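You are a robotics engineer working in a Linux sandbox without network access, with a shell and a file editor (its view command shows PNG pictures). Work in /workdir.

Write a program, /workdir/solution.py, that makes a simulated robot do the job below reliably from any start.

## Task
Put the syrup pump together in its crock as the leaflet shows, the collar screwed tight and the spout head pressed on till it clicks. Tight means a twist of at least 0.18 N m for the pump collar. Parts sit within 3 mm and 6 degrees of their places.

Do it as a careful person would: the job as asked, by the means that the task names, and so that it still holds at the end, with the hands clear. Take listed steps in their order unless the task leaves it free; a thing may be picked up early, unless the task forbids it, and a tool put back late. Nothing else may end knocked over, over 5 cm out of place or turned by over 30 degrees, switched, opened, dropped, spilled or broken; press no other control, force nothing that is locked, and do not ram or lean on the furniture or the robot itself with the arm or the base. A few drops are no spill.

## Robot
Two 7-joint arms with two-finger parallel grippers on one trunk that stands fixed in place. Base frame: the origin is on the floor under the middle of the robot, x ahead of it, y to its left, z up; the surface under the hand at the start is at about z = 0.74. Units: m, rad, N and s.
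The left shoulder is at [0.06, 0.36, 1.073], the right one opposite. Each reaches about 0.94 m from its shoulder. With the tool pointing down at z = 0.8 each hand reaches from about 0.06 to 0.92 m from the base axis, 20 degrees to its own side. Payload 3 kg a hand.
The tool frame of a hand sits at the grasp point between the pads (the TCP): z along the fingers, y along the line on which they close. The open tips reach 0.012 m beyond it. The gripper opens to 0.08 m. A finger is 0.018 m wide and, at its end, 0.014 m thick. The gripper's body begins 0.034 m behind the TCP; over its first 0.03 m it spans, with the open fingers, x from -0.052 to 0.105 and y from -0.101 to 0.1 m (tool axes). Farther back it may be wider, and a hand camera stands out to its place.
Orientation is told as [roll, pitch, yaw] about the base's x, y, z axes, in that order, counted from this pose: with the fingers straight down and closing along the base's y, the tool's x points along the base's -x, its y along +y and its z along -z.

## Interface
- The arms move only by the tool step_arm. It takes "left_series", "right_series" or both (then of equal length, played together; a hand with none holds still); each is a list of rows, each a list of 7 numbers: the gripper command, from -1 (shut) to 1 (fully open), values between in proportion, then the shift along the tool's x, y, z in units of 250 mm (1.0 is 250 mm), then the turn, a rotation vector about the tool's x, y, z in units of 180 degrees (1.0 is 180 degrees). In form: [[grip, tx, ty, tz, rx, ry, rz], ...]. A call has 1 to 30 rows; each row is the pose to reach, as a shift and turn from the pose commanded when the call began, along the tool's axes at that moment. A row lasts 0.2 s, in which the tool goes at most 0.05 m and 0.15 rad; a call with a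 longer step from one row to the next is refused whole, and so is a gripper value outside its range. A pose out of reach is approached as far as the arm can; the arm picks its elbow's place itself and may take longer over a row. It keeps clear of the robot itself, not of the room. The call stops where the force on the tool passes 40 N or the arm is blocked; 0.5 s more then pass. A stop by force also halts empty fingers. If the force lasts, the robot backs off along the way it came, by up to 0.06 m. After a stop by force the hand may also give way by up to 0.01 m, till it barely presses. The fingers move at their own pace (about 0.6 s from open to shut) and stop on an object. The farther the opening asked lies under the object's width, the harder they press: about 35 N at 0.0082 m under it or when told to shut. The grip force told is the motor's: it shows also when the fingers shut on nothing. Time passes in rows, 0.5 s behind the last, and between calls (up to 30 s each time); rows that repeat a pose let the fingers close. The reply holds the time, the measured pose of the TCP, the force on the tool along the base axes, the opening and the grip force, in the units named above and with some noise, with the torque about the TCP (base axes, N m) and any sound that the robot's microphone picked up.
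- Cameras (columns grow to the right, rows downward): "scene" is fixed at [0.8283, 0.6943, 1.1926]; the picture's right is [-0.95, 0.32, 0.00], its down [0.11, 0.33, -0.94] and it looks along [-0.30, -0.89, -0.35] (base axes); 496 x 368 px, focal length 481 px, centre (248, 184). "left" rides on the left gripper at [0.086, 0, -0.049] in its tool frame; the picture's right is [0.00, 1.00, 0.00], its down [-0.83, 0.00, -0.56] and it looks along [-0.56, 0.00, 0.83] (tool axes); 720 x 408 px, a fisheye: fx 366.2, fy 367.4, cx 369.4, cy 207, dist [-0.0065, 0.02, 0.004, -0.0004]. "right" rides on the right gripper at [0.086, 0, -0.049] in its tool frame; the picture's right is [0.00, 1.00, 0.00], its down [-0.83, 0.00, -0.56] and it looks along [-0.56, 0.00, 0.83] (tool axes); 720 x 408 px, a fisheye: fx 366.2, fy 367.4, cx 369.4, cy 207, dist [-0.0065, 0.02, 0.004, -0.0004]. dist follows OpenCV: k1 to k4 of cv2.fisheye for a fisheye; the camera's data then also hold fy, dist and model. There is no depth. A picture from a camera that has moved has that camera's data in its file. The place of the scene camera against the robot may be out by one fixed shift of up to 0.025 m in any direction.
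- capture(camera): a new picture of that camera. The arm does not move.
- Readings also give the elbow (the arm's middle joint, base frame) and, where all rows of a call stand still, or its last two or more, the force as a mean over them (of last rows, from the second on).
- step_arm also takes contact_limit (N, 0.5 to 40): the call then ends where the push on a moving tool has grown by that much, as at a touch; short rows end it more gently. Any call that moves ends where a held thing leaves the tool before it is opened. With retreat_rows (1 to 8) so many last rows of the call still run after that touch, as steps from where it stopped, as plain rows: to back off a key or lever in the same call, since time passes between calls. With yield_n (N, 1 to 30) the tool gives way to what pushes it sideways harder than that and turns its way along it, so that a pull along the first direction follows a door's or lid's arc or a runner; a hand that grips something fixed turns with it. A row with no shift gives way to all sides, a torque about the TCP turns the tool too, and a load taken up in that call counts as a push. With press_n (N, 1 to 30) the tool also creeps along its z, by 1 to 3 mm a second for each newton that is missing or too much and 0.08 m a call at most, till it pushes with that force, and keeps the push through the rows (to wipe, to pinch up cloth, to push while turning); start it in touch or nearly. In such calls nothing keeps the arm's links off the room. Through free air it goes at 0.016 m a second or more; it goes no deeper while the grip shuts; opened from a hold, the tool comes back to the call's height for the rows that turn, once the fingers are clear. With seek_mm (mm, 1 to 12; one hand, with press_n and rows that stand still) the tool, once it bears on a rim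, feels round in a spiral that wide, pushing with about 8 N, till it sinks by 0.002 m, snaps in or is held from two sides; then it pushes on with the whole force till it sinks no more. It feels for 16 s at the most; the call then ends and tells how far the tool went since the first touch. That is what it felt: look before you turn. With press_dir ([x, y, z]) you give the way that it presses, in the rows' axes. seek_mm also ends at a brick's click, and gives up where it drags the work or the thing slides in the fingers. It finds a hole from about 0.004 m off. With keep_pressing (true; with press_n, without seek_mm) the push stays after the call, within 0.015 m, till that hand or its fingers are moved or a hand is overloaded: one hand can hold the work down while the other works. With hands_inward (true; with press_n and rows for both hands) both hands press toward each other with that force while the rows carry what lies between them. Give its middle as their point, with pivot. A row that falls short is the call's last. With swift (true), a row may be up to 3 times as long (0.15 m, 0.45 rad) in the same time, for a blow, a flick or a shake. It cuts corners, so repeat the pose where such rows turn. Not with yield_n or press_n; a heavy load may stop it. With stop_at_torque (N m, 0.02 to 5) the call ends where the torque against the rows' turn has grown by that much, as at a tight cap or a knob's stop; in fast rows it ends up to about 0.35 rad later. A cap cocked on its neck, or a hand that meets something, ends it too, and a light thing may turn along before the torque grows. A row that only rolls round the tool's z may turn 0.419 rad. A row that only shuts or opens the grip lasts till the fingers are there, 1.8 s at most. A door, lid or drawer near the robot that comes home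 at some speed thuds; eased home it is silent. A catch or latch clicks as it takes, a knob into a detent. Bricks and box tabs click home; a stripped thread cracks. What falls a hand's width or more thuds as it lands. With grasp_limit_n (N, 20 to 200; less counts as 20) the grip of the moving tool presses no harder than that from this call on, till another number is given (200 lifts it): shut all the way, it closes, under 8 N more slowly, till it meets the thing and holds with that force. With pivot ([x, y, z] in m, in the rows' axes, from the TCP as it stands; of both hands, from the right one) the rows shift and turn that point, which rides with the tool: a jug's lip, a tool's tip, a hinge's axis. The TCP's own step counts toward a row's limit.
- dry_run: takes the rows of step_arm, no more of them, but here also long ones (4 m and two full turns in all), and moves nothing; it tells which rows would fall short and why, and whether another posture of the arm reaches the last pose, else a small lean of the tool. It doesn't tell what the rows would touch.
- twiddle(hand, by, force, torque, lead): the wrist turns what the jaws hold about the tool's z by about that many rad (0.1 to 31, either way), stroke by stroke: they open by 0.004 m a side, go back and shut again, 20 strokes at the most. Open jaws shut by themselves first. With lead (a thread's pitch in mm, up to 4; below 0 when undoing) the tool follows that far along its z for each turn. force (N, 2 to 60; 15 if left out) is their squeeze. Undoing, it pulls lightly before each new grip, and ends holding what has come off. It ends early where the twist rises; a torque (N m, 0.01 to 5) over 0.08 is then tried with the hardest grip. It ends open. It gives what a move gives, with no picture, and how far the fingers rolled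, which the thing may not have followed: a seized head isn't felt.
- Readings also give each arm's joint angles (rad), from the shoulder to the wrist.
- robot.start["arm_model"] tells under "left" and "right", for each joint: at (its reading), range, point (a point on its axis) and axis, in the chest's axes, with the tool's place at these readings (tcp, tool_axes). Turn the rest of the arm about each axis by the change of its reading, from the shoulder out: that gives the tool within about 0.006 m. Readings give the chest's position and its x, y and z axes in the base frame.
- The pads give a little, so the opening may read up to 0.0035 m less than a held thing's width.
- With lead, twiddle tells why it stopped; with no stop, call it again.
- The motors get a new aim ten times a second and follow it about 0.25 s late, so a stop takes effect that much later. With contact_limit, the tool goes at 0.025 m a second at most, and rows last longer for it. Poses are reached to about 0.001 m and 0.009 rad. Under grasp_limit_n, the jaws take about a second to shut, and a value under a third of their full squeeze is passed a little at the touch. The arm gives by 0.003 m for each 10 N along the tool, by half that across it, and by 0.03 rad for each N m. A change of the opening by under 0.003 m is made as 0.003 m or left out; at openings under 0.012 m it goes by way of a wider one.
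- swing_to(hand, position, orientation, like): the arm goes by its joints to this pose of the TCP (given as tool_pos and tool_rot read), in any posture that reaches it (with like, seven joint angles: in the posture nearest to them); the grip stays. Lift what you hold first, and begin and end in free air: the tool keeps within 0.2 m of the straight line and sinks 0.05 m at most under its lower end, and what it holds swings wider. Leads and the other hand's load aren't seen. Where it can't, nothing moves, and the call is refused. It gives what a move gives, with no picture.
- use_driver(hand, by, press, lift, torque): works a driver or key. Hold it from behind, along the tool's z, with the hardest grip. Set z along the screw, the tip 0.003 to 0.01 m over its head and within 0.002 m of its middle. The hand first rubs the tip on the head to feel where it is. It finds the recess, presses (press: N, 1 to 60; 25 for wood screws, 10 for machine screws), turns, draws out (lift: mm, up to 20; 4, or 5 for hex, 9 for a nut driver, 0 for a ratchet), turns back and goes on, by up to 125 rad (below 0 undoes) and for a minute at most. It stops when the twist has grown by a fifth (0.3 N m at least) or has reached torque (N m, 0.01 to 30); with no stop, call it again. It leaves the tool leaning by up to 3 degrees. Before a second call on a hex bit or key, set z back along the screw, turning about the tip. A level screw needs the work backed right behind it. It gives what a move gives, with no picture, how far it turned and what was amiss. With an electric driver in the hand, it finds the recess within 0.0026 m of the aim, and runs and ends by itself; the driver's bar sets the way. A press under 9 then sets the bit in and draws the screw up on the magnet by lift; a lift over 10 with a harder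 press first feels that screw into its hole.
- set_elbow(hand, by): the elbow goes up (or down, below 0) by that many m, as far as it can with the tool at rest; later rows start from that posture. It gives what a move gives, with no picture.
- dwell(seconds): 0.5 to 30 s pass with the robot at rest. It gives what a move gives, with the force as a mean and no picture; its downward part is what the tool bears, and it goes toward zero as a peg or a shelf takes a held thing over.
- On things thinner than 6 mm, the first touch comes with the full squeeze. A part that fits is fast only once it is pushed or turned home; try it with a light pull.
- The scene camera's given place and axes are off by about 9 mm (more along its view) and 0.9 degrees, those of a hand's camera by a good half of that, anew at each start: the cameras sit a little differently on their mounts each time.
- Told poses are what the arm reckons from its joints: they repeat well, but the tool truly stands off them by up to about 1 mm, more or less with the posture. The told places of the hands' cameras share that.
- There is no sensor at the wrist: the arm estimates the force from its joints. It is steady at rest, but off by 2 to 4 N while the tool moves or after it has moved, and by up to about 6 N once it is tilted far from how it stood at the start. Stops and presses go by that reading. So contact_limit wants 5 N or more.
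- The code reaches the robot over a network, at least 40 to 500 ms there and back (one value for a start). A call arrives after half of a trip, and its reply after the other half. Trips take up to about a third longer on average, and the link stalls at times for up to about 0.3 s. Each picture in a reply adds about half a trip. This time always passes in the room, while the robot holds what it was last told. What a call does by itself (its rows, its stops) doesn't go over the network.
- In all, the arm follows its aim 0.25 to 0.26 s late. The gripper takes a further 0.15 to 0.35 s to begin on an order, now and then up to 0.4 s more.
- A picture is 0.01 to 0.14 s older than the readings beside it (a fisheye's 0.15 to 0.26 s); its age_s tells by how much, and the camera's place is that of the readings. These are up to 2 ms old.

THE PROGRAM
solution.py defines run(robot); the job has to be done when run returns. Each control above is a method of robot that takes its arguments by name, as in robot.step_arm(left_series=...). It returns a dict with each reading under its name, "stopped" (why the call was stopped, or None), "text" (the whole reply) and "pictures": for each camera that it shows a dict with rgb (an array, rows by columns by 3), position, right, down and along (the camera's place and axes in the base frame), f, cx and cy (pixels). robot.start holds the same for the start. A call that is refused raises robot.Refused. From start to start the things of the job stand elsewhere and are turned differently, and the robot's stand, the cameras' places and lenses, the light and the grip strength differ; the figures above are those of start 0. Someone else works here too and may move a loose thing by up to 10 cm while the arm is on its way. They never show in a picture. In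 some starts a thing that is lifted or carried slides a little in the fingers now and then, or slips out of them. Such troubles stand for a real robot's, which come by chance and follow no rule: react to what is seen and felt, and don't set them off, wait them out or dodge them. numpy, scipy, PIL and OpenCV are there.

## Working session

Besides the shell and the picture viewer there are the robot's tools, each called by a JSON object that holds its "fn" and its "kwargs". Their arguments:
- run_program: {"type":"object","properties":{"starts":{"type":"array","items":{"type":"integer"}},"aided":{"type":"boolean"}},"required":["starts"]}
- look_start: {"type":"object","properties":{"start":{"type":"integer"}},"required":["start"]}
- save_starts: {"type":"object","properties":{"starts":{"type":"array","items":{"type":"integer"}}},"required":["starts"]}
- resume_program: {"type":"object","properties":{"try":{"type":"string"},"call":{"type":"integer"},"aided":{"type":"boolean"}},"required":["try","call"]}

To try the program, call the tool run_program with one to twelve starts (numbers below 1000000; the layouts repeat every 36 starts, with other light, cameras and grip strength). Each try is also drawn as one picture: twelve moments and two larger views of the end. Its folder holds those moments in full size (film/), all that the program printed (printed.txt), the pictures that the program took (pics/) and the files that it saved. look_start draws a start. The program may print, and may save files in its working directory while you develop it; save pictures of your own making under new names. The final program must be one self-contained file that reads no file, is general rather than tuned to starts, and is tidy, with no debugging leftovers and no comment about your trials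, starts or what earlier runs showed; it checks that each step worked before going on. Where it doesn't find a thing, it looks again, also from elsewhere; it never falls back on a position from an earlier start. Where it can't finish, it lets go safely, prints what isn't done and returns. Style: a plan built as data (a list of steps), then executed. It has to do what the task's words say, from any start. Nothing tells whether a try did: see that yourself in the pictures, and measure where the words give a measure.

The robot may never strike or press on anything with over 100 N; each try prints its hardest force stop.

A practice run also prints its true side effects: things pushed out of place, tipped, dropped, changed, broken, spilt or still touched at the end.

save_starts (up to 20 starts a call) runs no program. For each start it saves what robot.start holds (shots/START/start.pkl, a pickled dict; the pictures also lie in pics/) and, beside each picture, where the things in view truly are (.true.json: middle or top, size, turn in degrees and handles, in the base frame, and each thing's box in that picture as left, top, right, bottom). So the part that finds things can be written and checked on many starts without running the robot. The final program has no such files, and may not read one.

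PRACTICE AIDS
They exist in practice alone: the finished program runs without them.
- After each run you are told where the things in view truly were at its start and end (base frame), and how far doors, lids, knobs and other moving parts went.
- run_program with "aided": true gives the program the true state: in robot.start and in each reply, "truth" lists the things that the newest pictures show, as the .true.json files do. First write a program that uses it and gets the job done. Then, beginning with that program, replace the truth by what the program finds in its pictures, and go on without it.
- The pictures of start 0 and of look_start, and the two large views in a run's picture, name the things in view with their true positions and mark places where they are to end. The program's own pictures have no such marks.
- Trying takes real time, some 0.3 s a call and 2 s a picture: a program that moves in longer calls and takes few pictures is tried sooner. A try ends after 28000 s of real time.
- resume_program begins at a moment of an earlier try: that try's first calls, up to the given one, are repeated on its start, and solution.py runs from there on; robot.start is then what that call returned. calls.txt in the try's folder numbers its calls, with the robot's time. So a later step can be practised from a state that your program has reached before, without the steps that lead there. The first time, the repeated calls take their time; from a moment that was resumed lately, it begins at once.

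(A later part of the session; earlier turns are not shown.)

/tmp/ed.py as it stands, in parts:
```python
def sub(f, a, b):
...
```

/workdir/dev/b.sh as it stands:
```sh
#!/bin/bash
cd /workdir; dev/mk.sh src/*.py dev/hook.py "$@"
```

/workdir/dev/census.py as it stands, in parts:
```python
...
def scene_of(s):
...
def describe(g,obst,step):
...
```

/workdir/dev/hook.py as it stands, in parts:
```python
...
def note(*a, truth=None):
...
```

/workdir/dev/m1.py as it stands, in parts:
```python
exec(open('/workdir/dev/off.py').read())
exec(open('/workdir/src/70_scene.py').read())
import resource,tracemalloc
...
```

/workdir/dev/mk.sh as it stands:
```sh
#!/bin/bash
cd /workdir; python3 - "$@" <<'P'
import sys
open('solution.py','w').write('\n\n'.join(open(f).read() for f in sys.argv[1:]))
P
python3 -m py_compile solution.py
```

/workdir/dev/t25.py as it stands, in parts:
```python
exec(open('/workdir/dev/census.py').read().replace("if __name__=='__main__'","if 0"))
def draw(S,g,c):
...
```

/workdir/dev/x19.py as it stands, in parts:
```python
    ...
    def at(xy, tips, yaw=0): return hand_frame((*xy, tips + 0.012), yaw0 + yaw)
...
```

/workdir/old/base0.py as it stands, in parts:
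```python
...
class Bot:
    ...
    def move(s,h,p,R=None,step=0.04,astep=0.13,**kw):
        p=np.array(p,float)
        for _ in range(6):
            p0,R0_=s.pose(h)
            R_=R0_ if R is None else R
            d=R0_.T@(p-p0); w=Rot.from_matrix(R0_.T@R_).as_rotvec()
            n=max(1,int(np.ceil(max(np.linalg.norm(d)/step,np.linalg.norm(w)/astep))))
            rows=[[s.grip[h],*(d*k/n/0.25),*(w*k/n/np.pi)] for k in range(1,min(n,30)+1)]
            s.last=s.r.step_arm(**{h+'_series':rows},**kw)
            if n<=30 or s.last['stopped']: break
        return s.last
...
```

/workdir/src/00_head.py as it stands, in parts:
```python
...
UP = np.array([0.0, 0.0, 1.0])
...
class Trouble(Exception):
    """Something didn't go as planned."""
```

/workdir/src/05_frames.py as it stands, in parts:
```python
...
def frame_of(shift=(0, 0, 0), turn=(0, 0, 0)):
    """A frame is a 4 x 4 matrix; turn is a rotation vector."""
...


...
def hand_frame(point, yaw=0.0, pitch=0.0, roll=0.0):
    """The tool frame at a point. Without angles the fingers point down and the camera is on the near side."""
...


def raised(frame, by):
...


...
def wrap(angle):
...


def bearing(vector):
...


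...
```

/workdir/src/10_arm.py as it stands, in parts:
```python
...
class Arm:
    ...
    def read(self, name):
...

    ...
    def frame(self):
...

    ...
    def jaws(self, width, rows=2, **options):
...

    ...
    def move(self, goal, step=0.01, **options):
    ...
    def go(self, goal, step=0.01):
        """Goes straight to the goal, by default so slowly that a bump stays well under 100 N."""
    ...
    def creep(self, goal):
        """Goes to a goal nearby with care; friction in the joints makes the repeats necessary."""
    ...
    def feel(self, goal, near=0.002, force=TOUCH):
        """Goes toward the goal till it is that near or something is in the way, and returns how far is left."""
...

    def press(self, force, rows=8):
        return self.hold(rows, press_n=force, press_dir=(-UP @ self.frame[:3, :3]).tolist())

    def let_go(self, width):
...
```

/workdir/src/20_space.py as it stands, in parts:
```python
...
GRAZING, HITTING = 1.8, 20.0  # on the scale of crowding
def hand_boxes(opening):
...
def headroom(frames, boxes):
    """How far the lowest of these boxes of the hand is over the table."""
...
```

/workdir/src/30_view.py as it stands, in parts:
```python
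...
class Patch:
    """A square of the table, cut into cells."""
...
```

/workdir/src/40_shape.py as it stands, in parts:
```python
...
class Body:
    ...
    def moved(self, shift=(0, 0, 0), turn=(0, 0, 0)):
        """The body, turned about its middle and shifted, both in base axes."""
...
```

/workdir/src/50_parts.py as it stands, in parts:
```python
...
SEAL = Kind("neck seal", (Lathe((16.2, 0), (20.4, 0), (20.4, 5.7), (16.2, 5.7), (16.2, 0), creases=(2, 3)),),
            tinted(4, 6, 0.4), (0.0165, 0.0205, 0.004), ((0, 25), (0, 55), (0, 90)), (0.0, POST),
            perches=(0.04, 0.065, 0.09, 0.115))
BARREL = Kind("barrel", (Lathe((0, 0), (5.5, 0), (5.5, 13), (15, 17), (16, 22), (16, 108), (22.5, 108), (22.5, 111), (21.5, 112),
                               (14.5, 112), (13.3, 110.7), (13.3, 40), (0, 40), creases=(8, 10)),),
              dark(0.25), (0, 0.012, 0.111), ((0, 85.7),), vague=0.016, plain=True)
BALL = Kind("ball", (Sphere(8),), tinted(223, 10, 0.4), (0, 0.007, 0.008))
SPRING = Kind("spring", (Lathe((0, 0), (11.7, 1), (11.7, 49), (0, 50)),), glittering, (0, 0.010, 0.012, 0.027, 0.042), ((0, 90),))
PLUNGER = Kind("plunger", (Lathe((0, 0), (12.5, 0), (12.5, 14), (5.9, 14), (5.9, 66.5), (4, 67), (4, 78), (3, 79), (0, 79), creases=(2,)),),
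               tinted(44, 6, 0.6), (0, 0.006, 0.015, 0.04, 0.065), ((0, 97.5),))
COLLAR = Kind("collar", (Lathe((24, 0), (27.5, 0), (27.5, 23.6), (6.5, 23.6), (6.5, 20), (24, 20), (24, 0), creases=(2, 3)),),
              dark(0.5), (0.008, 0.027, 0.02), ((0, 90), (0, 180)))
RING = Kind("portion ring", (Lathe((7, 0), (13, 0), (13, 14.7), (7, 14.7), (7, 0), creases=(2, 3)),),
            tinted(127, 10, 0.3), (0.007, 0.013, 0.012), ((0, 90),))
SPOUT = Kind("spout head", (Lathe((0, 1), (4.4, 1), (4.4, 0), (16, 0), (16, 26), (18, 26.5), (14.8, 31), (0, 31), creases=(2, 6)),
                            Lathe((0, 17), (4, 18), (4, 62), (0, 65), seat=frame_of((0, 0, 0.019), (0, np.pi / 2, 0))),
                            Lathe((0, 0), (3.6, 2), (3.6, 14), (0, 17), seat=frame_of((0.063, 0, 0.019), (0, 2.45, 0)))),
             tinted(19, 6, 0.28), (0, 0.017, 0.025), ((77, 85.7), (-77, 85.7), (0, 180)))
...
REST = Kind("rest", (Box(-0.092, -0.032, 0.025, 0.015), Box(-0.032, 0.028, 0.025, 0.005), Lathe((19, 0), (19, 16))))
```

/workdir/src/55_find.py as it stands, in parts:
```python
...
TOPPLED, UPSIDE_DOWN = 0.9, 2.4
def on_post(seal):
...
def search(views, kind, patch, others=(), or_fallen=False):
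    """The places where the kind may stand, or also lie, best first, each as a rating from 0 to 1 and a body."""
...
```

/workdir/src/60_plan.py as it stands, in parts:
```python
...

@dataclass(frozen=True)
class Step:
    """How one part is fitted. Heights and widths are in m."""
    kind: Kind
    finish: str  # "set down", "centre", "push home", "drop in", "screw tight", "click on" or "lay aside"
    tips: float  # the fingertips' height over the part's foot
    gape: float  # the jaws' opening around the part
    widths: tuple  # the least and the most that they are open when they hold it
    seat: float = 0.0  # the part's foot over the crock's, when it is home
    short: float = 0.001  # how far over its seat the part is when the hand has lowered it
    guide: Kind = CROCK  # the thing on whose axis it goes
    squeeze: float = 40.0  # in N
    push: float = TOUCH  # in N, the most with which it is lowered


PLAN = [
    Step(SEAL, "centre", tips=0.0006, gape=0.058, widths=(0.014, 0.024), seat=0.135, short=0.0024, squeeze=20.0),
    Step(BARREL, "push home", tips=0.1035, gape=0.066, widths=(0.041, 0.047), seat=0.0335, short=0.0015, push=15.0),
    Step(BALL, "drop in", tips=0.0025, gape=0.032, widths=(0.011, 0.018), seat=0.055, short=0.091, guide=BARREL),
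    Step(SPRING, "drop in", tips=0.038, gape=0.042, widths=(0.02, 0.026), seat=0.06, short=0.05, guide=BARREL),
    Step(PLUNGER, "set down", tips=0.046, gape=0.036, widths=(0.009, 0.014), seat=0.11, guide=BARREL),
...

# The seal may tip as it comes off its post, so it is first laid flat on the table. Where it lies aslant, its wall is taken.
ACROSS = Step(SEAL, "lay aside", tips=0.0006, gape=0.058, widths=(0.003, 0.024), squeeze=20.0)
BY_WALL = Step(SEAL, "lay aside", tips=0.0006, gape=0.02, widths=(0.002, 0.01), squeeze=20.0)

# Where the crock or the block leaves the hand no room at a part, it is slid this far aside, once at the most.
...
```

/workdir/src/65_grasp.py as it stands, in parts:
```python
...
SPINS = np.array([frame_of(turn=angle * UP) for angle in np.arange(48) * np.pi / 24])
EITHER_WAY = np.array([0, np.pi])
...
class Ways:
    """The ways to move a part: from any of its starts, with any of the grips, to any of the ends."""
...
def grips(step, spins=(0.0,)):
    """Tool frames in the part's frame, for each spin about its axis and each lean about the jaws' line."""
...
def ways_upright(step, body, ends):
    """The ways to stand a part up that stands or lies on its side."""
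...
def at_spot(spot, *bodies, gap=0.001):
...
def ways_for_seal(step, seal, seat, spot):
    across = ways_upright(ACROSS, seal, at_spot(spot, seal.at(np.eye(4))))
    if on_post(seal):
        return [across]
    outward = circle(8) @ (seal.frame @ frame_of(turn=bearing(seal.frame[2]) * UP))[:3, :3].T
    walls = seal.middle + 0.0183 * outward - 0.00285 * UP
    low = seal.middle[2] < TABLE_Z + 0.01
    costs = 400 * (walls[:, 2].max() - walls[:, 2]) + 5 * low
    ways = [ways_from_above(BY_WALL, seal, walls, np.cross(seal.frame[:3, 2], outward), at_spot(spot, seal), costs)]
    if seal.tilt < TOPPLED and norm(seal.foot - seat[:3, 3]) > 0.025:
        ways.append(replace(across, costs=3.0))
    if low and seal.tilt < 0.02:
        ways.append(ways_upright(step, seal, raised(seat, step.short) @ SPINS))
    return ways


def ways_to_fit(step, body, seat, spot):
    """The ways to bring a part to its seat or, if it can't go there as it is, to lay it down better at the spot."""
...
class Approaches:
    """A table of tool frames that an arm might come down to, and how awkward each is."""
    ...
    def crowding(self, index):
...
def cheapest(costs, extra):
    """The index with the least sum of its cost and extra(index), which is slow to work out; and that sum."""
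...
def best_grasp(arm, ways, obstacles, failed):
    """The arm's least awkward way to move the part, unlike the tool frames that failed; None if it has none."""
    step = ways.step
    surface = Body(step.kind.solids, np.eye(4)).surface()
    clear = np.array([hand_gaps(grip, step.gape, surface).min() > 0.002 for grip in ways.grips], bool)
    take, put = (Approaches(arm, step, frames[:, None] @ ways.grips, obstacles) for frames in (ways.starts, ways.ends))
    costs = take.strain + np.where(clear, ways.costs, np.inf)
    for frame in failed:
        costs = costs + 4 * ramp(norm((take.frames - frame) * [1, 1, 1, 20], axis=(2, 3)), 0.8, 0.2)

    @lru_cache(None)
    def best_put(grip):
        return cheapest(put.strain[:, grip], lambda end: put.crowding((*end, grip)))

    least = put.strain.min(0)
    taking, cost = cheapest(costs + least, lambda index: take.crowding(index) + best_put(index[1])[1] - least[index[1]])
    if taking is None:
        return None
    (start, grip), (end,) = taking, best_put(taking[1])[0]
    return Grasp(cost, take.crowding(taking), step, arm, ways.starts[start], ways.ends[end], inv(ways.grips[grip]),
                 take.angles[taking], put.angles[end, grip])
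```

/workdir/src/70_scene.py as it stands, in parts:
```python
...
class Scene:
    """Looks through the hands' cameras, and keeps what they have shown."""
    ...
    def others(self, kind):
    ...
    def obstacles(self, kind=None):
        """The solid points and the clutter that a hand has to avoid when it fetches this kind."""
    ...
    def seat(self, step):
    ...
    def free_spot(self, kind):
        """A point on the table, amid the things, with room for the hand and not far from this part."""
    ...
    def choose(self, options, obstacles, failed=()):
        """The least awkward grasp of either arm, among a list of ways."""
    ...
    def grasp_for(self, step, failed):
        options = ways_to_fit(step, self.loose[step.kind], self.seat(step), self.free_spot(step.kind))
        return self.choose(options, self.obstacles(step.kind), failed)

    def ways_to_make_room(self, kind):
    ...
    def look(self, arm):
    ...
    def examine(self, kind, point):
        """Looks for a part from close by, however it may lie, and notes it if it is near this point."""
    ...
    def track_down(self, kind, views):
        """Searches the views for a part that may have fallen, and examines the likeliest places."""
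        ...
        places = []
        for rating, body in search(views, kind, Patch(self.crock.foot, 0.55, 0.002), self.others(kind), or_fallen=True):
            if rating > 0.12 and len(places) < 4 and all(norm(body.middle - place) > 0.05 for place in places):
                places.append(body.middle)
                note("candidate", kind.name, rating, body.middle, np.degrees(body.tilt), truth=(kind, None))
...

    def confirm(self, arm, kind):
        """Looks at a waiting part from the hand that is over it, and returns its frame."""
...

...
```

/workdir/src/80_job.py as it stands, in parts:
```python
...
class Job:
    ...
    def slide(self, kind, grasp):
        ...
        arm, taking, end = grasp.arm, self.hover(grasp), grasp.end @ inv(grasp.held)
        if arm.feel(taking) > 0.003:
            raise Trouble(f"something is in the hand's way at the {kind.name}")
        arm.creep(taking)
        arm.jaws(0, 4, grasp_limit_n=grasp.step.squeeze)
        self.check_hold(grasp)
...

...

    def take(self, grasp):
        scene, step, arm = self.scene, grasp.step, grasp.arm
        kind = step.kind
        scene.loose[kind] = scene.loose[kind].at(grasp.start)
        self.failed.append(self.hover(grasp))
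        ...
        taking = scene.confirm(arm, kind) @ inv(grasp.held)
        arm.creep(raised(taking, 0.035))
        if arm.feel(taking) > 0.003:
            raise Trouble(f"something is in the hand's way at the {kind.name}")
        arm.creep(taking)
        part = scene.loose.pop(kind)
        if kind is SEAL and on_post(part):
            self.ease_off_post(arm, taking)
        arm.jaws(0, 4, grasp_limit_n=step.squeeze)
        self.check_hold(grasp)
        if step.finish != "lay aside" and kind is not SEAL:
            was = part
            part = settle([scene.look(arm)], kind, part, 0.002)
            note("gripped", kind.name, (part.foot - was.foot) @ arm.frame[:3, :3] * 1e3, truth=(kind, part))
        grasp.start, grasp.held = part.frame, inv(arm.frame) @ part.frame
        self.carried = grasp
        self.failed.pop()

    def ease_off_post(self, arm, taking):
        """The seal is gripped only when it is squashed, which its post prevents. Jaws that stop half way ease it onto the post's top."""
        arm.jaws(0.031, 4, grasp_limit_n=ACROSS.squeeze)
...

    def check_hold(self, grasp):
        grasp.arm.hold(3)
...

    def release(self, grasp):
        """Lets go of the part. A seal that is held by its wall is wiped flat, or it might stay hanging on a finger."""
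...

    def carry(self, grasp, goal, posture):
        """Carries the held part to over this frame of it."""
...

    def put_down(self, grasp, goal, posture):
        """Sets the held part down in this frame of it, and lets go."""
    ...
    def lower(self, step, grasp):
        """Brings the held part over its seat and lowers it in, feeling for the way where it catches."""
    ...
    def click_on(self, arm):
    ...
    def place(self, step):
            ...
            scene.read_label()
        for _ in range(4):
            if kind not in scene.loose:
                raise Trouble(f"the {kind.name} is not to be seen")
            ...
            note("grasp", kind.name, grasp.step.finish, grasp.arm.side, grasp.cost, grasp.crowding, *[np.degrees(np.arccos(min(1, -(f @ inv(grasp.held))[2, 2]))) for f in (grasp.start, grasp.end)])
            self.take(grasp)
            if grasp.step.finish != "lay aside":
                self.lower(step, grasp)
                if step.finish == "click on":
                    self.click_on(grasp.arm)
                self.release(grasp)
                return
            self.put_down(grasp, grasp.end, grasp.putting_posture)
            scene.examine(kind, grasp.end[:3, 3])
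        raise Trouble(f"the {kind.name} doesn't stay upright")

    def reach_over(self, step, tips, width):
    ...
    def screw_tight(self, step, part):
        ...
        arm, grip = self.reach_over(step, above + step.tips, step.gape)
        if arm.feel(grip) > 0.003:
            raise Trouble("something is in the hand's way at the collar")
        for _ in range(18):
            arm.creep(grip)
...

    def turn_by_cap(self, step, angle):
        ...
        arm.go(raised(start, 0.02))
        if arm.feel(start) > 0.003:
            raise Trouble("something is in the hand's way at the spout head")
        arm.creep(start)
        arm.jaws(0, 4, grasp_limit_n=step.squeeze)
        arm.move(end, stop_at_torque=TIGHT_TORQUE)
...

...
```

{"fn": "run_program", "kwargs": {"starts": [12,30,21,25], "aided": true}}

```text
start 12: the program ran to its end; ended at 1118 s after 693 calls; force stops 4, the hardest at 56 N; side effects: none; picture: runs/073_start12/film.png
truly, at the start (base frame, m): neck seal middle [0.728, 0.192, 0.759], turned -137.0 degrees; pump barrel middle [0.873, 0.232, 0.796], turned -58.0 degrees; valve ball middle [0.504, 0.158, 0.748], turned 0.0 degrees; pump spring middle [0.599, 0.229, 0.765], turned 91.0 degrees; pump plunger middle [0.593, 0.095, 0.779], turned 145.0 degrees; portion ring middle [0.539, 0.108, 0.747], turned 120.0 degrees; pump collar middle [0.528, -0.1, 0.752], turned 102.0 degrees; spout head middle [0.578, -0.154, 0.755], turned 135.0 degrees; syrup pump leaflet middle [0.741, -0.224, 0.873], turned -140.0 degrees; syrup crock middle [0.636, 0.0, 0.809], turned -135.0 degrees; valve rest middle [0.752, 0.214, 0.75], turned -137.0 degrees
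truly, at the end (base frame, m): neck seal middle [0.741, 0.195, 0.761], turned 44.0 degrees; pump barrel middle [0.873, 0.232, 0.796], turned -58.0 degrees; valve ball middle [0.504, 0.158, 0.748], turned 0.0 degrees; pump spring middle [0.564, 0.236, 0.751], turned 72.0 degrees; pump plunger middle [0.593, 0.095, 0.779], turned 145.0 degrees; portion ring middle [0.539, 0.108, 0.747], turned 120.0 degrees; pump collar middle [0.528, -0.1, 0.752], turned 102.0 degrees; spout head middle [0.578, -0.154, 0.755], turned 135.0 degrees; valve rest middle [0.765, 0.217, 0.75], turned -134.0 degrees; drying block middle [0.795, 0.131, 0.765], turned -135.0 degrees; syrup crock middle [0.636, 0.0, 0.809], turned -135.0 degrees; hopper seal middle [0.972, 0.395, 0.747], turned -135.0 degrees; card holder middle [0.887, 0.477, 0.751], turned -135.0 degrees; hopper lid middle [1.085, 0.341, 0.754], turned -135.0 degrees; wheel housing middle [1.037, 0.46, 0.77], turned -135.0 degrees; syrup pump leaflet middle [0.741, -0.224, 0.873], turned -140.0 degrees
9  W>STUCK1L4g!!!!gpccc!ccc!ccc!ccc!ccc!ccc!ccc!ccc gave up

start 30: the program ran to its end; ended at 884 s after 468 calls; force stops 0; side effects: none; picture: runs/073_start30/film.png
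truly, at the start (base frame, m): neck seal middle [0.71, 0.212, 0.759], turned -112.0 degrees; pump barrel middle [0.904, 0.172, 0.796], turned 108.0 degrees; valve ball middle [0.575, 0.216, 0.748], turned -39.0 degrees; pump spring middle [0.525, 0.09, 0.765], turned 117.0 degrees; pump plunger middle [0.824, 0.364, 0.779], turned -17.0 degrees; portion ring middle [0.627, 0.165, 0.747], turned 151.0 degrees; pump collar middle [0.524, -0.137, 0.752], turned -167.0 degrees; spout head middle [0.535, -0.015, 0.755], turned -163.0 degrees; syrup crock middle [0.672, 0.035, 0.809], turned -135.0 degrees; valve rest middle [0.722, 0.242, 0.75], turned -112.0 degrees; syrup pump leaflet middle [0.865, -0.174, 0.873], turned -121.0 degrees
truly, at the end (base frame, m): neck seal middle [0.604, 0.234, 0.743], turned -69.0 degrees; pump barrel middle [0.904, 0.172, 0.796], turned 108.0 degrees; valve ball middle [0.563, 0.207, 0.748], turned -36.0 degrees; pump spring middle [0.525, 0.09, 0.765], turned 117.0 degrees; pump plunger middle [0.824, 0.364, 0.779], turned -17.0 degrees; portion ring middle [0.627, 0.165, 0.747], turned 151.0 degrees; pump collar middle [0.524, -0.137, 0.752], turned -167.0 degrees; spout head middle [0.535, -0.015, 0.755], turned -163.0 degrees; valve rest middle [0.723, 0.241, 0.75], turned -112.0 degrees; syrup crock middle [0.672, 0.035, 0.809], turned -135.0 degrees; drying block middle [0.835, 0.149, 0.765], turned -121.0 degrees; orange granola card middle [0.907, 0.528, 0.771], turned -135.0 degrees; card holder middle [0.923, 0.513, 0.751], turned -135.0 degrees; teal muesli card middle [0.938, 0.497, 0.771], turned -135.0 degrees; hopper seal middle [1.007, 0.43, 0.747], turned -135.0 degrees
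2  W>!!!!!!!!!!!!!!!!!!!!!!!!!!!!!!!!!!!!!! gave up

start 21: the program ran to its end; ended at 328 s after 208 calls; force stops 0; side effects: none; picture: runs/073_start21/film.png
truly, at the start (base frame, m): neck seal middle [0.308, 0.182, 0.759], turned -114.0 degrees; pump barrel middle [0.373, 0.385, 0.796], turned 112.0 degrees; valve ball middle [0.302, 0.037, 0.748], turned 74.0 degrees; pump spring middle [0.346, 0.038, 0.765], turned -100.0 degrees; pump plunger middle [0.6, 0.021, 0.779], turned 159.0 degrees; portion ring middle [0.607, -0.064, 0.747], turned 100.0 degrees; pump collar middle [0.544, -0.167, 0.752], turned -106.0 degrees; spout head middle [0.434, -0.166, 0.755], turned -99.0 degrees; drying block middle [0.52, 0.255, 0.765], turned -90.0 degrees; syrup crock middle [0.5, 0.05, 0.809], turned -90.0 degrees; syrup pump leaflet middle [0.793, 0.047, 0.873], turned -90.0 degrees; valve rest middle [0.321, 0.212, 0.75], turned -114.0 degrees; hopper seal middle [0.458, 0.566, 0.747], turned -90.0 degrees; teal muesli card middle [0.362, 0.565, 0.771], turned -90.0 degrees; hopper lid middle [0.576, 0.608, 0.754], turned -90.0 degrees
truly, at the end (base frame, m): neck seal middle [0.308, 0.186, 0.759], turned 144.0 degrees; pump barrel middle [0.373, 0.385, 0.796], turned 112.0 degrees; valve ball middle [0.302, 0.037, 0.748], turned 74.0 degrees; pump spring middle [0.346, 0.038, 0.765], turned -100.0 degrees; pump plunger middle [0.6, 0.021, 0.779], turned 159.0 degrees; portion ring middle [0.607, -0.064, 0.747], turned 100.0 degrees; pump collar middle [0.544, -0.167, 0.752], turned -106.0 degrees; spout head middle [0.434, -0.166, 0.755], turned -99.0 degrees; valve rest middle [0.321, 0.215, 0.75], turned -116.0 degrees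; drying block middle [0.52, 0.255, 0.765], turned -90.0 degrees; syrup crock middle [0.5, 0.05, 0.809], turned -90.0 degrees; orange granola card middle [0.318, 0.565, 0.771], turned -90.0 degrees; card holder middle [0.34, 0.565, 0.751], turned -90.0 degrees; teal muesli card middle [0.362, 0.565, 0.771], turned -90.0 degrees; hopper seal middle [0.458, 0.566, 0.747], turned -90.0 degrees
30  W>gp

start 25: the program ran to its end; ended at 853 s after 464 calls; force stops 3, the hardest at 43 N; side effects: none; picture: runs/073_start25/film.png
truly, at the start (base frame, m): neck seal middle [0.426, 0.176, 0.759], turned -102.0 degrees; pump barrel middle [0.723, 0.215, 0.796], turned 56.0 degrees; valve ball middle [0.55, -0.06, 0.748], turned 60.0 degrees; pump spring middle [0.473, 0.031, 0.765], turned 114.0 degrees; pump plunger middle [0.584, -0.137, 0.779], turned 25.0 degrees; portion ring middle [0.447, -0.028, 0.747], turned 71.0 degrees; pump collar middle [0.688, -0.08, 0.752], turned 31.0 degrees; spout head middle [0.445, -0.115, 0.755], turned 65.0 degrees; drying block middle [0.62, 0.255, 0.765], turned -90.0 degrees; syrup crock middle [0.6, 0.05, 0.809], turned -90.0 degrees; valve rest middle [0.433, 0.207, 0.75], turned -102.0 degrees; hopper seal middle [0.558, 0.566, 0.747], turned -90.0 degrees; teal muesli card middle [0.462, 0.565, 0.771], turned -90.0 degrees; orange granola card middle [0.418, 0.565, 0.771], turned -90.0 degrees
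truly, at the end (base frame, m): neck seal middle [0.43, 0.186, 0.759], turned -52.0 degrees; pump barrel middle [0.723, 0.215, 0.796], turned 56.0 degrees; valve ball middle [0.55, -0.06, 0.748], turned 60.0 degrees; pump spring middle [0.473, 0.031, 0.765], turned 114.0 degrees; pump plunger middle [0.584, -0.137, 0.779], turned 25.0 degrees; portion ring middle [0.447, -0.028, 0.747], turned 71.0 degrees; pump collar middle [0.688, -0.08, 0.752], turned 31.0 degrees; spout head middle [0.445, -0.115, 0.755], turned 65.0 degrees; valve rest middle [0.437, 0.218, 0.75], turned -101.0 degrees; drying block middle [0.62, 0.255, 0.765], turned -90.0 degrees; syrup crock middle [0.6, 0.05, 0.809], turned -90.0 degrees; orange granola card middle [0.418, 0.565, 0.771], turned -90.0 degrees; card holder middle [0.44, 0.565, 0.751], turned -90.0 degrees; teal muesli card middle [0.462, 0.565, 0.771], turned -90.0 degrees; hopper seal middle [0.558, 0.566, 0.747], turned -90.0 degrees
7  W>gpcc
```

```bash
cd /workdir; for d in runs/073*; do cat $d/res.txt; echo; done
```

```text
B2 -1 68 0.6 z9t30x-1y4f0 z1t19x-1y6f0 z1t19x-1y6 r2a1 | W>gpc
A2 +1 200 -0.4 z1t17x0y4f1 z1t17x0y4f1 z1t17x0y4 r2a0 | W>gp
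B2 -1 70 -0.1 z1t2f2 z-1t30x-0y9f0 z-1t30x-1y9 r1a0 | W>gp
B2 -1 105 -1.0 z3t10f3 z1t19x1y6f0 z1t19x1y6 r2a1 | W>gp
A2 +1 189 0.7 z7t26x0y4f4 z-1t29x-1y8f2 z-1t29x-1y8 r3a0 | W>gp
A1 -1 91 0.1 z-0t0f0 z1t11f0 z1t11 r1a1 | W>gp
A3 skip the left arm stopped: it fell short
B2 skip the left arm stopped: it fell short
A1 -1 149 -0.6 z1t5f2 z1t16x2y5f-0 z1t16x2y5 r2a0 | W>STUCK1L4g!!!!gpccc!ccc!ccc!ccc!ccc!ccc!ccc!ccc gave up

B2 +1 244 -0.6 z7t27x1y5f-1 z-0t25x1y6f-1 z-0t25x1y6 r1a-1 | W>gpc
A2 +1 209 -0.6 z7t26x-0y3f3 z-1t29x1y8f-1 z-1t29x1y8 r2a0 | W>gp
A1 skip the left arm stopped: it fell short
A2 skip the left arm stopped: it fell short
A1 skip the left arm stopped: it fell short
A2 skip the left arm stopped: it fell short
A1 skip the left arm stopped: it fell short
A1 skip the left arm stopped: it fell short
B2 skip the left arm stopped: it fell short
A3 skip the left arm stopped: it fell short
A1 skip the left arm stopped: it fell short
A3 skip the left arm stopped: it fell short
B2 skip the left arm stopped: it fell short
A2 skip the left arm stopped: it fell short
B2 skip the left arm stopped: it fell short
B2 skip the left arm stopped: it fell short
A3 skip the left arm stopped: it fell short
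A3 skip the left arm stopped: it fell short
B2 skip the left arm stopped: it fell short
A3 skip the left arm stopped: it fell short
A2 skip the left arm stopped: it fell short
B2 skip the left arm stopped: it fell short
A2 skip the left arm stopped: it fell short
B2 skip the left arm stopped: it fell short
A3 skip the left arm stopped: it fell short
A1 skip the left arm stopped: it fell short
B2 skip the left arm stopped: it fell short
B2 skip the left arm stopped: it fell short
B2 skip the left arm stopped: it fell short
B2 skip the left arm stopped: it fell short

A3 +1 150 -0.4 z8t27x1y3f6 z-1t29x1y7f-1 z-1t29x1y7 r2a1 | W>g!gp
A3 +1 257 -0.5 z8t25f6 z-1t29x0y8f1 z-1t29x0y8 r2a-1 | W>gp
A2 +1 153 -0.3 z1t4f2 z-1t29x1y8f-0 z-1t29x1y8 r1a1 | W>gp
A2 +1 142 -0.1 z7t25x-0y3f5 z-1t29x1y9f-2 z-1t29x1y9 r1a1 | W>!g!gp
A3 +1 191 -0.2 z8t28x0y3f10 z6t61x-2y14f8 z-1t29x-1y8 r2a1 | W>gpc
A2 +1 253 -0.3 z8t25f3 z-1t29x0y9f-0 z-1t29x0y9 r1a-1 | W>gpcc

A3 +1 293 -0.6 z7t25x1y4f4 z-1t29x-0y10f2 z-1t29x-0y9 r2a-1 | W>gpc
A3 -1 83 0.1 z7t25f6 z-0t29x0y7f2 z-0t29x0y7 r1a1 | W>!!!!!!!!!!!!!!!!!!!!!!!!!!!!!!!!!!!!!! gave up
```

```bash
cd /workdir; rm -rf src_bak5; cp -r src src_bak5; cat dev/ed.py; python3 - <<'P'
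exec(open('dev/ed.py').read())
sub('60_plan.py','''# The seal may tip as it comes off its post, so it is first laid flat on the table. Where it lies aslant, its wall is taken.
ACROSS = Step(SEAL, "lay aside", tips=0.0006, gape=0.058, widths=(0.003, 0.024), squeeze=20.0)
BY_WALL = Step(SEAL, "lay aside", tips=0.0006, gape=0.02, widths=(0.002, 0.01), squeeze=20.0)
''','''# The jaws can't get hold of the seal round its post. It is tipped up there, taken by its wall and laid flat on the table first.
TIP_UP = Step(SEAL, "tip up", tips=0.0003, gape=0.0, widths=())
BY_WALL = Step(SEAL, "lay aside", tips=0.0006, gape=0.02, widths=(0.002, 0.01), squeeze=20.0)
ACROSS = Step(SEAL, "lay aside", tips=0.0006, gape=0.058, widths=(0.003, 0.024), squeeze=20.0)
''')
sub('60_plan.py','''"click on" or "lay aside"''','''"click on", "lay aside" or "tip up"''')
sub('65_grasp.py','''    across = ways_upright(ACROSS, seal, at_spot(spot, seal.at(np.eye(4))))
    if on_post(seal):
        return [across]
    outward''','''    outward''')
sub('65_grasp.py','''    if seal.tilt < TOPPLED and norm(seal.foot - seat[:3, 3]) > 0.025:
        ways.append(replace(across, costs=3.0))
''','''    if low and seal.tilt < TOPPLED:
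        ways.append(replace(ways_upright(ACROSS, seal, at_spot(spot, seal.at(np.eye(4)))), costs=3.0))
''')
sub('65_grasp.py','''@dataclass
class Grasp:''','''def ways_to_tip_up(seal, arms, obstacles):
    """The ways to stroke the seal's rim with slanting fingertips, each at the cost of then gripping the wall across from there."""
    starts = seal.frame @ SPINS[::2]
    walls = starts[:, None] @ frame_of((0.008, 0, 0.008)) @ grips(BY_WALL, np.pi / 2 + EITHER_WAY)
    tables = [Approaches(arm, BY_WALL, walls, obstacles) for arm in arms]
    costs = [[min(cheapest(table.strain[side], lambda grip: table.crowding((side, *grip)))[1] for table in tables)]
             for side in range(len(starts))]
    stroke_ends = [hand_frame((-0.0272, 0, TIP_UP.tips), yaw, lean) @ frame_of(-0.012 * UP) for yaw, lean in ((0, -0.44), (np.pi, 0.44))]
    return Ways(TIP_UP, starts, np.array(stroke_ends), starts, np.minimum(costs, HITTING))


@dataclass
class Grasp:''')
sub('65_grasp.py','''for grip in ways.grips], bool)
''','''for grip in ways.grips], bool) | (step is TIP_UP)
''')
sub('70_scene.py','''        options = ways_to_fit(step, self.loose[step.kind], self.seat(step), self.free_spot(step.kind))
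        return self.choose(options, self.obstacles(step.kind), failed)
''','''        part, obstacles = self.loose[step.kind], self.obstacles(step.kind)
        if step.kind is SEAL and on_post(part):
            return self.choose([ways_to_tip_up(part, self.arms, obstacles)], obstacles, failed)
        return self.choose(ways_to_fit(step, part, self.seat(step), self.free_spot(step.kind)), obstacles, failed)
''')
sub('70_scene.py','''        for rating, body in search(views, kind, Patch(self.crock.foot, 0.55, 0.002), self.others(kind), or_fallen=True):
            if rating > 0.12 and len(places) < 4 and all(norm(body.middle - place) > 0.05 for place in places):
''','''        for rating, body in search(views, kind, Patch(self.crock.foot, 0.48, 0.002), self.others(kind), or_fallen=True):
            fresh = all(norm(body.middle - place) > 0.05 for place in places)
            if rating > 0.12 and fresh and len(places) < 4 and norm(body.middle - self.crock.foot) < 0.48:
''')
sub('70_scene.py','''    def confirm(self, arm, kind):''','''    def lies_below(self, arm, kind):
        """Whether a part of this kind stands on the table under the hand."""
        found = search([self.look(arm)], replace(kind, stands=(0.0,)), Patch(arm.frame[:3, 3], 0.07, 0.002), self.others(kind))
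        note("below", [round(r, 2) for r, _ in found], truth=(kind, found[0][1] if found else None))
        return any(rating > 0.2 for rating, _ in found)

    def confirm(self, arm, kind):''')
sub('10_arm.py','''    def press(self, force, rows=8):''','''    def reach(self, goal):
        """Feels its way to the goal, and settles there."""
        if self.feel(goal) > 0.003:
            raise Trouble(f"something is in the {self.side} hand's way")
        self.creep(goal)

    def press(self, force, rows=8):''')
sub('80_job.py','''        if arm.feel(taking) > 0.003:
            raise Trouble(f"something is in the hand's way at the {kind.name}")
        arm.creep(taking)
        arm.jaws(0, 4, grasp_limit_n=grasp.step.squeeze)''','''        arm.reach(taking)
        arm.jaws(0, 4, grasp_limit_n=grasp.step.squeeze)''')
sub('80_job.py','''    def take(self, grasp):
        scene, step, arm = self.scene, grasp.step, grasp.arm
        kind = step.kind
        scene.loose[kind]''','''    def approach(self, grasp):
        """Brings the hand close over the part, looking on the way where it is now. Returns the place to grip it."""
        scene, kind, arm = self.scene, grasp.step.kind, grasp.arm
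        scene.loose[kind]''')
sub('80_job.py','''        arm.creep(raised(taking, 0.035))
        if arm.feel(taking) > 0.003:
            raise Trouble(f"something is in the hand's way at the {kind.name}")
        arm.creep(taking)
        part = scene.loose.pop(kind)
        if kind is SEAL and on_post(part):
            self.ease_off_post(arm, taking)
''','''        arm.creep(raised(taking, 0.035))
        return taking

    def tip_up(self, grasp):
        """Presses on the seal's rim where it overhangs the post's shoulder and draws it outward, which raises its far side."""
        arm, end = grasp.arm, self.approach(grasp)
        start = end @ frame_of((0.0077 * np.sign(end[2, 0]), 0, 0))
        arm.reach(raised(start, 0.006))
        for goal in (start, end):
            arm.go(goal, step=0.0015)
            note("stroke", arm.read("wrist_force"), (arm.frame - goal)[:3, 3] * 1e3, truth=(SEAL, None))
        arm.go(raised(end, 0.04), step=0.003)

    def take(self, grasp):
        scene, step, arm = self.scene, grasp.step, grasp.arm
        kind = step.kind
        arm.reach(self.approach(grasp))
        part = scene.loose.pop(kind)
''')
s=open('src/80_job.py').read()
a=s.index("    def ease_off_post"); b=s.index("    def check_hold")
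s=s[:a]+s[b:]
a=s.index("    def release(self"); b=s.index("    def carry(self")
s=s[:a]+'''    def wipe_off(self, arm):
        """Lets go of the seal's wall at the table and wipes it flat there, till it is seen not to cling to a finger."""
        down = raised(arm.frame, 0.0025 - headroom(arm.frame, hand_boxes(0)))
        for _ in range(3):
            arm.feel(down, 0.001, 8)
            arm.jaws(BY_WALL.gape, 3)
            for goal in [arm.frame @ frame_of((0, aside, 0)) for aside in (0.015, -0.015, 0)]:
                arm.move(goal, step=0.004, contact_limit=8)
            arm.go(raised(arm.frame, 0.05), step=0.005)
            if self.scene.lies_below(arm, SEAL):
                break

    def release(self, grasp):
        self.carried = None
        if grasp.step.kind is SEAL and grasp.arm.opening < BY_WALL.widths[1]:
            self.wipe_off(grasp.arm)
        else:
            grasp.arm.let_go(grasp.step.gape)

'''+s[b:]
open('src/80_job.py','w').write(s)
sub('80_job.py','''        for _ in range(4):
            if kind not in scene.loose:''','''        for _ in range(6):
            if kind not in scene.loose:''')
sub('80_job.py','''            self.take(grasp)
            if grasp.step.finish != "lay aside":
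                self.lower(step, grasp)
                if step.finish == "click on":
                    self.click_on(grasp.arm)
                self.release(grasp)
                return
            self.put_down(grasp, grasp.end, grasp.putting_posture)
            scene.examine(kind, grasp.end[:3, 3])
        raise Trouble(f"the {kind.name} doesn't stay upright")
''','''            if grasp.step is TIP_UP:
                self.tip_up(grasp)
            elif grasp.step.finish == "lay aside":
                self.take(grasp)
                self.put_down(grasp, grasp.end, grasp.putting_posture)
            else:
                self.take(grasp)
                self.lower(step, grasp)
                if step.finish == "click on":
                    self.click_on(grasp.arm)
                self.release(grasp)
                return
            scene.examine(kind, grasp.end[:3, 3])
        raise Trouble(f"the {kind.name} can't be got ready")
''')
sub('80_job.py','''        if arm.feel(grip) > 0.003:
            raise Trouble("something is in the hand's way at the collar")
        for _ in range(18):''','''        arm.reach(grip)
        for _ in range(18):''')
sub('80_job.py','''        if arm.feel(start) > 0.003:
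            raise Trouble("something is in the hand's way at the spout head")
        arm.creep(start)
''','''        arm.reach(start)
''')
P
cat dev/r2.py; cat dev/census.py | head -40
```

```text
def sub(f, a, b):
    f = '/workdir/src/' + f; s = open(f).read(); assert s.count(a) == 1, (f, a, s.count(a)); open(f, 'w').write(s.replace(a, b))
PLAN[2:] = []
_survey = Scene.survey
Scene.survey = lambda self, kinds, views: _survey(self, kinds + [BALL, SPRING, PLUNGER, COLLAR, RING, SPOUT], views)
exec(open('/workdir/dev/st.py').read())
sys.path.insert(0,'/workdir'); import os; os.chdir('/workdir')
from tab import truth
KN={'neck seal':SEAL,'pump barrel':BARREL,'valve ball':BALL,'pump spring':SPRING,'pump plunger':PLUNGER,'portion ring':RING,'pump collar':COLLAR,'spout head':SPOUT}
def alltruth(s):
    T={}
    for f in sorted(glob.glob(f'/workdir/runs/*_start{s}/state_*.pkl'),key=lambda f:-int(f.split('_')[-1][:-4])):
        try: T.update(pickle.load(open(f,'rb'))['T'])
        except Exception: pass
    T.update(truth(s)); return T
def scene_of(s):
    T=alltruth(s); r=R(); r.start=pickle.load(open(f'/workdir/shots/{s}/start.pkl','rb')); J=Job(r); S=J.scene
    fr=lambda t,d=0,z=.74: frame_of((*t['centre'][:2],z),np.radians(t['yaw']+d)*UP)
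    S.crock=S.crock.at(fr(T['syrup crock'],-90))
    for n,k in KN.items():
        F=fr(T[n],-90,.756 if k is SEAL else .74)
        S.loose[k]=Body(k.solids,F@frame_of((-0.028*(k is SPOUT),0,0)))
    c=np.array(T['syrup crock']['centre'])
    b=T.get('drying block',dict(centre=c+[.159,.131,0],yaw=-135))
    S.stands={BLOCK:Body(BLOCK.solids,fr(b)@frame_of((-0.055,0,0))),REST:Body(REST.solids,frame_of(S.loose[SEAL].foot*[1,1,0]+.74*UP,np.radians(T['valve rest']['yaw'])*UP))}
    if 'syrup pump leaflet' in T:
        x,z=np.meshgrid(np.arange(-.21,.211,.012),np.arange(0.004,.265,.012)); S.clutter=carry(fr(T['syrup pump leaflet']),np.c_[x.ravel(),-0.097+0.56*z.ravel(),z.ravel()])
    S.on_table=np.vstack([b.surface() for b in S.others(None)])
    return J
def advance(J):
    S=J.scene; step=J.to_do[0]; b=S.loose.pop(step.kind)
    if step.finish!='drop in': S.join(step.kind,b.at(S.seat(step)))
    J.to_do=J.to_do[1:]
def describe(g,obst,step):
    T=g.start@inv(g.held); fa=g.arm.chain.forearm(g.taking_posture[None])[0]
    return f"{step.kind.name} {g.step.finish} {g.arm.side[0]} cost {g.cost:.1f} lean {np.degrees(np.arccos(min(1,-T[2,2]))):.0f} gaps {[round(float(gaps(T,fa,g.step.gape,P).min(initial=1))*1e3,1) for P in obst]}"
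def plan(J):
    S=J.scene; step=J.to_do[0]; kind=step.kind; spot,obst=S.free_spot(kind),S.obstacles(kind)
    G=[best_grasp(arm,w,obst,[]) for w in ways_to_fit(step,S.loose[kind],S.seat(step),spot) for arm in S.arms]
    return min(filter(None,G),key=lambda g:g.cost,default=None),obst
if __name__=='__main__':
  for s in map(int,sys.argv[1:]):
    J=scene_of(s); out=[]
    while J.to_do:
        step=J.to_do[0]; g,obst=plan(J)
```

```bash
cd /workdir; dev/b.sh dev/r2.py; cat dev/st.py | head -20; cat > dev/c2.py <<'P'
src=open('/workdir/dev/census.py').read(); exec(src[:src.index("if __name__")])
import time
for s in map(int,sys.argv[1:]):
    t0=time.time(); J=scene_of(s); S=J.scene; step=PLAN[0]; g=S.grasp_for(step,[]); ob=S.obstacles(SEAL)
    if not g: print(s,'NONE'); continue
    o=describe(g,ob,step)[10:]; rel=np.degrees(wrap(bearing(g.start[:3,0])-bearing(S.stands[REST].frame[:3,0])))
    S.loose[SEAL]=S.loose[SEAL].at(g.start).moved(-0.008*g.start[:3,0]-0.0008*UP,-0.5*g.start[:3,1])
    h=S.grasp_for(step,[])
    print(s,o,f'cr {g.crowding:.1f} rel {rel:.0f} |',describe(h,ob,step)[20:] if h else None,f'cr {h.crowding:.1f} tips {(h.start@inv(h.held))[2,3]-0.012:.4f} {time.time()-t0:.0f}s',flush=True)
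P
(python3 dev/c2.py $(seq 0 2 35) > /tmp/c2a.txt 2>&1 &  python3 dev/c2.py $(seq 1 2 35) > /tmp/c2b.txt 2>&1; wait); sort -n /tmp/c2a.txt /tmp/c2b.txt
```

```text
"""offline: load a saved state into a Job"""
import glob,pickle,sys,time
for f in sorted(glob.glob('/workdir/src/*.py')): exec(compile(open(f).read(),f,'exec'))
np.set_printoptions(precision=4,suppress=True,linewidth=200)
def note(*a,**k): pass
KINDS={k.name:k for k in (CROCK,BLOCK,REST,*(s.kind for s in PLAN))}
class R:
    Refused=KeyError
    def __init__(s): s.start=pickle.load(open('/workdir/shots/0/start.pkl','rb'))
def state(path):
    D=pickle.load(open(path,'rb')); r=R(); r.start['arm_model']=D['model']; J=Job(r); S=J.scene
    S.crock=S.crock.at(D['crock'])
    for n,f in D['fitted'].items():
        if n!='crock': S.join(KINDS[n],Body(KINDS[n].solids,D['crock']@f))
    S.loose={KINDS[n]:Body(KINDS[n].solids,f) for n,f in D['loose'].items()}; S.clutter,S.on_table=D['clutter'],D['on_table']; S.stands={KINDS[n]:Body(KINDS[n].solids,f) for n,f in D['stands'].items()}
    J.to_do=J.to_do[-D['left']:]; J.failed=D['failed']; J.T=D['T']
    return J
def top(S,extra=(),name='a',c=None,sc=1000):
    import matplotlib; 
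def plan_img(S,extra=(),sc=900):
0 tip up r cost 9.3 lean 25 gaps [7.4, 429.5] cr 0.2 rel 75 | r cost 0.6 lean 0 gaps [12.6, 355.5] cr 0.0 tips 0.7646 2s
1 tip up r cost 12.6 lean 25 gaps [0.8, 322.4] cr 1.9 rel 120 | l cost 0.7 lean 0 gaps [12.3, 289.0] cr 0.0 tips 0.7646 2s
2 tip up r cost 11.2 lean 25 gaps [7.4, 446.4] cr 0.2 rel 75 | l cost 3.6 lean 6 gaps [1.3, 373.7] cr 1.6 tips 0.7654 2s
3 tip up r cost 9.4 lean 25 gaps [7.4, 398.9] cr 0.2 rel 135 | l cost 0.6 lean 0 gaps [9.9, 326.5] cr 0.1 tips 0.7646 2s
4 tip up r cost 12.5 lean 25 gaps [1.0, 189.9] cr 1.8 rel -60 | l cost 1.0 lean 0 gaps [5.3, 306.8] cr 0.4 tips 0.7646 2s
5 tip up r cost 9.3 lean 25 gaps [7.4, 455.4] cr 0.2 rel 105 | l cost 0.6 lean 0 gaps [12.6, 368.2] cr 0.0 tips 0.7646 1s
6 tip up r cost 9.2 lean 25 gaps [7.4, 486.7] cr 0.2 rel 75 | r cost 0.6 lean 0 gaps [12.6, 407.0] cr 0.0 tips 0.7646 1s
7 tip up r cost 9.4 lean 25 gaps [7.4, 364.5] cr 0.2 rel 75 | l cost 0.5 lean 0 gaps [12.6, 266.2] cr 0.0 tips 0.7646 2s
8 tip up l cost 9.1 lean 25 gaps [7.4, 157.5] cr 0.2 rel -75 | l cost 0.6 lean 0 gaps [12.6, 282.9] cr 0.0 tips 0.7646 2s
9 tip up l cost 9.1 lean 25 gaps [6.7, 265.0] cr 0.3 rel -75 | l cost 0.6 lean 0 gaps [12.6, 404.7] cr 0.0 tips 0.7646 2s
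10 tip up l cost 9.0 lean 25 gaps [7.4, 246.4] cr 0.2 rel -90 | l cost 0.6 lean 0 gaps [12.6, 375.9] cr 0.0 tips 0.7646 2s
11 tip up r cost 9.3 lean 25 gaps [7.4, 378.2] cr 0.2 rel 105 | r cost 0.8 lean 0 gaps [7.6, 277.2] cr 0.2 tips 0.7646 2s
12 tip up l cost 9.4 lean 25 gaps [7.4, 326.4] cr 0.2 rel 75 | l cost 0.7 lean 0 gaps [12.6, 272.0] cr 0.0 tips 0.7646 1s
13 tip up r cost 9.4 lean 25 gaps [7.4, 376.4] cr 0.2 rel 75 | l cost 0.6 lean 0 gaps [12.6, 280.4] cr 0.0 tips 0.7646 2s
14 tip up l cost 9.3 lean 25 gaps [7.4, 416.9] cr 0.2 rel 120 | l cost 0.7 lean 0 gaps [12.3, 338.0] cr 0.0 tips 0.7646 1s
15 tip up r cost 9.3 lean 25 gaps [7.4, 411.4] cr 0.2 rel 90 | l cost 0.6 lean 0 gaps [12.1, 334.0] cr 0.0 tips 0.7646 2s
16 tip up r cost 12.4 lean 25 gaps [7.4, 435.9] cr 0.2 rel 75 | l cost 4.2 lean 6 gaps [2.5, 360.0] cr 1.1 tips 0.7628 3s
17 tip up l cost 8.8 lean 25 gaps [7.4, 235.2] cr 0.2 rel -90 | l cost 0.6 lean 0 gaps [12.6, 364.5] cr 0.0 tips 0.7646 2s
18 tip up l cost 9.3 lean 25 gaps [7.4, 204.2] cr 0.2 rel -135 | l cost 0.7 lean 0 gaps [9.9, 294.7] cr 0.1 tips 0.7646 2s
19 tip up r cost 9.3 lean 25 gaps [7.4, 462.5] cr 0.2 rel 90 | r cost 0.6 lean 0 gaps [12.6, 408.5] cr 0.0 tips 0.7646 2s
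20 tip up r cost 9.4 lean 25 gaps [7.4, 311.8] cr 0.2 rel 120 | l cost 0.6 lean 0 gaps [12.3, 321.7] cr 0.0 tips 0.7646 2s
21 tip up l cost 8.8 lean 25 gaps [7.5, 324.8] cr 0.2 rel -105 | r cost 0.7 lean 0 gaps [12.6, 437.0] cr 0.0 tips 0.7646 1s
22 tip up r cost 9.4 lean 25 gaps [7.4, 374.2] cr 0.2 rel 105 | l cost 0.6 lean 0 gaps [12.6, 297.8] cr 0.0 tips 0.7646 2s
23 tip up r cost 9.2 lean 25 gaps [7.4, 380.1] cr 0.2 rel 105 | r cost 0.6 lean 0 gaps [12.6, 334.7] cr 0.0 tips 0.7646 1s
24 tip up r cost 9.2 lean 25 gaps [7.4, 457.5] cr 0.2 rel 105 | l cost 0.6 lean 0 gaps [12.6, 380.9] cr 0.0 tips 0.7646 1s
25 tip up l cost 8.8 lean 25 gaps [7.4, 1000.0] cr 0.2 rel -105 | r cost 0.7 lean 0 gaps [12.6, 1000.0] cr 0.0 tips 0.7646 1s
26 tip up l cost 9.1 lean 25 gaps [7.4, 153.6] cr 0.2 rel -75 | r cost 0.6 lean 0 gaps [12.6, 282.9] cr 0.0 tips 0.7646 2s
27 tip up r cost 9.4 lean 25 gaps [7.4, 351.3] cr 0.2 rel 150 | l cost 0.8 lean 0 gaps [7.0, 392.3] cr 0.2 tips 0.7646 1s
28 tip up l cost 9.3 lean 25 gaps [7.4, 209.4] cr 0.2 rel -135 | l cost 0.8 lean 0 gaps [9.9, 321.6] cr 0.1 tips 0.7646 1s
29 tip up l cost 8.9 lean 25 gaps [7.4, 209.9] cr 0.2 rel -90 | r cost 0.6 lean 0 gaps [12.6, 343.8] cr 0.0 tips 0.7646 1s
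30 tip up r cost 9.5 lean 25 gaps [7.4, 329.8] cr 0.2 rel 120 | l cost 0.7 lean 0 gaps [12.3, 278.0] cr 0.0 tips 0.7646 1s
31 tip up l cost 11.6 lean 25 gaps [1.1, 270.7] cr 1.7 rel -135 | l cost 0.7 lean 0 gaps [9.9, 362.2] cr 0.1 tips 0.7646 2s
32 tip up l cost 12.8 lean 25 gaps [7.4, 269.8] cr 0.2 rel -135 | l cost 5.9 lean 11 gaps [10.5, 320.2] cr 0.1 tips 0.7661 1s
33 tip up r cost 9.3 lean 25 gaps [7.4, 398.8] cr 0.2 rel 90 | r cost 0.6 lean 0 gaps [12.6, 314.5] cr 0.0 tips 0.7646 2s
34 tip up l cost 9.0 lean 25 gaps [7.4, 292.5] cr 0.2 rel -75 | r cost 0.6 lean 0 gaps [12.6, 377.5] cr 0.0 tips 0.7646 1s
35 tip up l cost 9.5 lean 25 gaps [7.4, 387.4] cr 0.2 rel 75 | l cost 0.7 lean 0 gaps [12.6, 291.3] cr 0.0 tips 0.7646 1s
```

```bash
cd /workdir; cat > dev/r3.py <<'P'
PLAN[1:] = []
_survey = Scene.survey
Scene.survey = lambda self, kinds, views: _survey(self, kinds + [BARREL, BALL, SPRING, PLUNGER, COLLAR, RING, SPOUT], views)
P
dev/b.sh dev/r3.py
```

```text
(no output)
```

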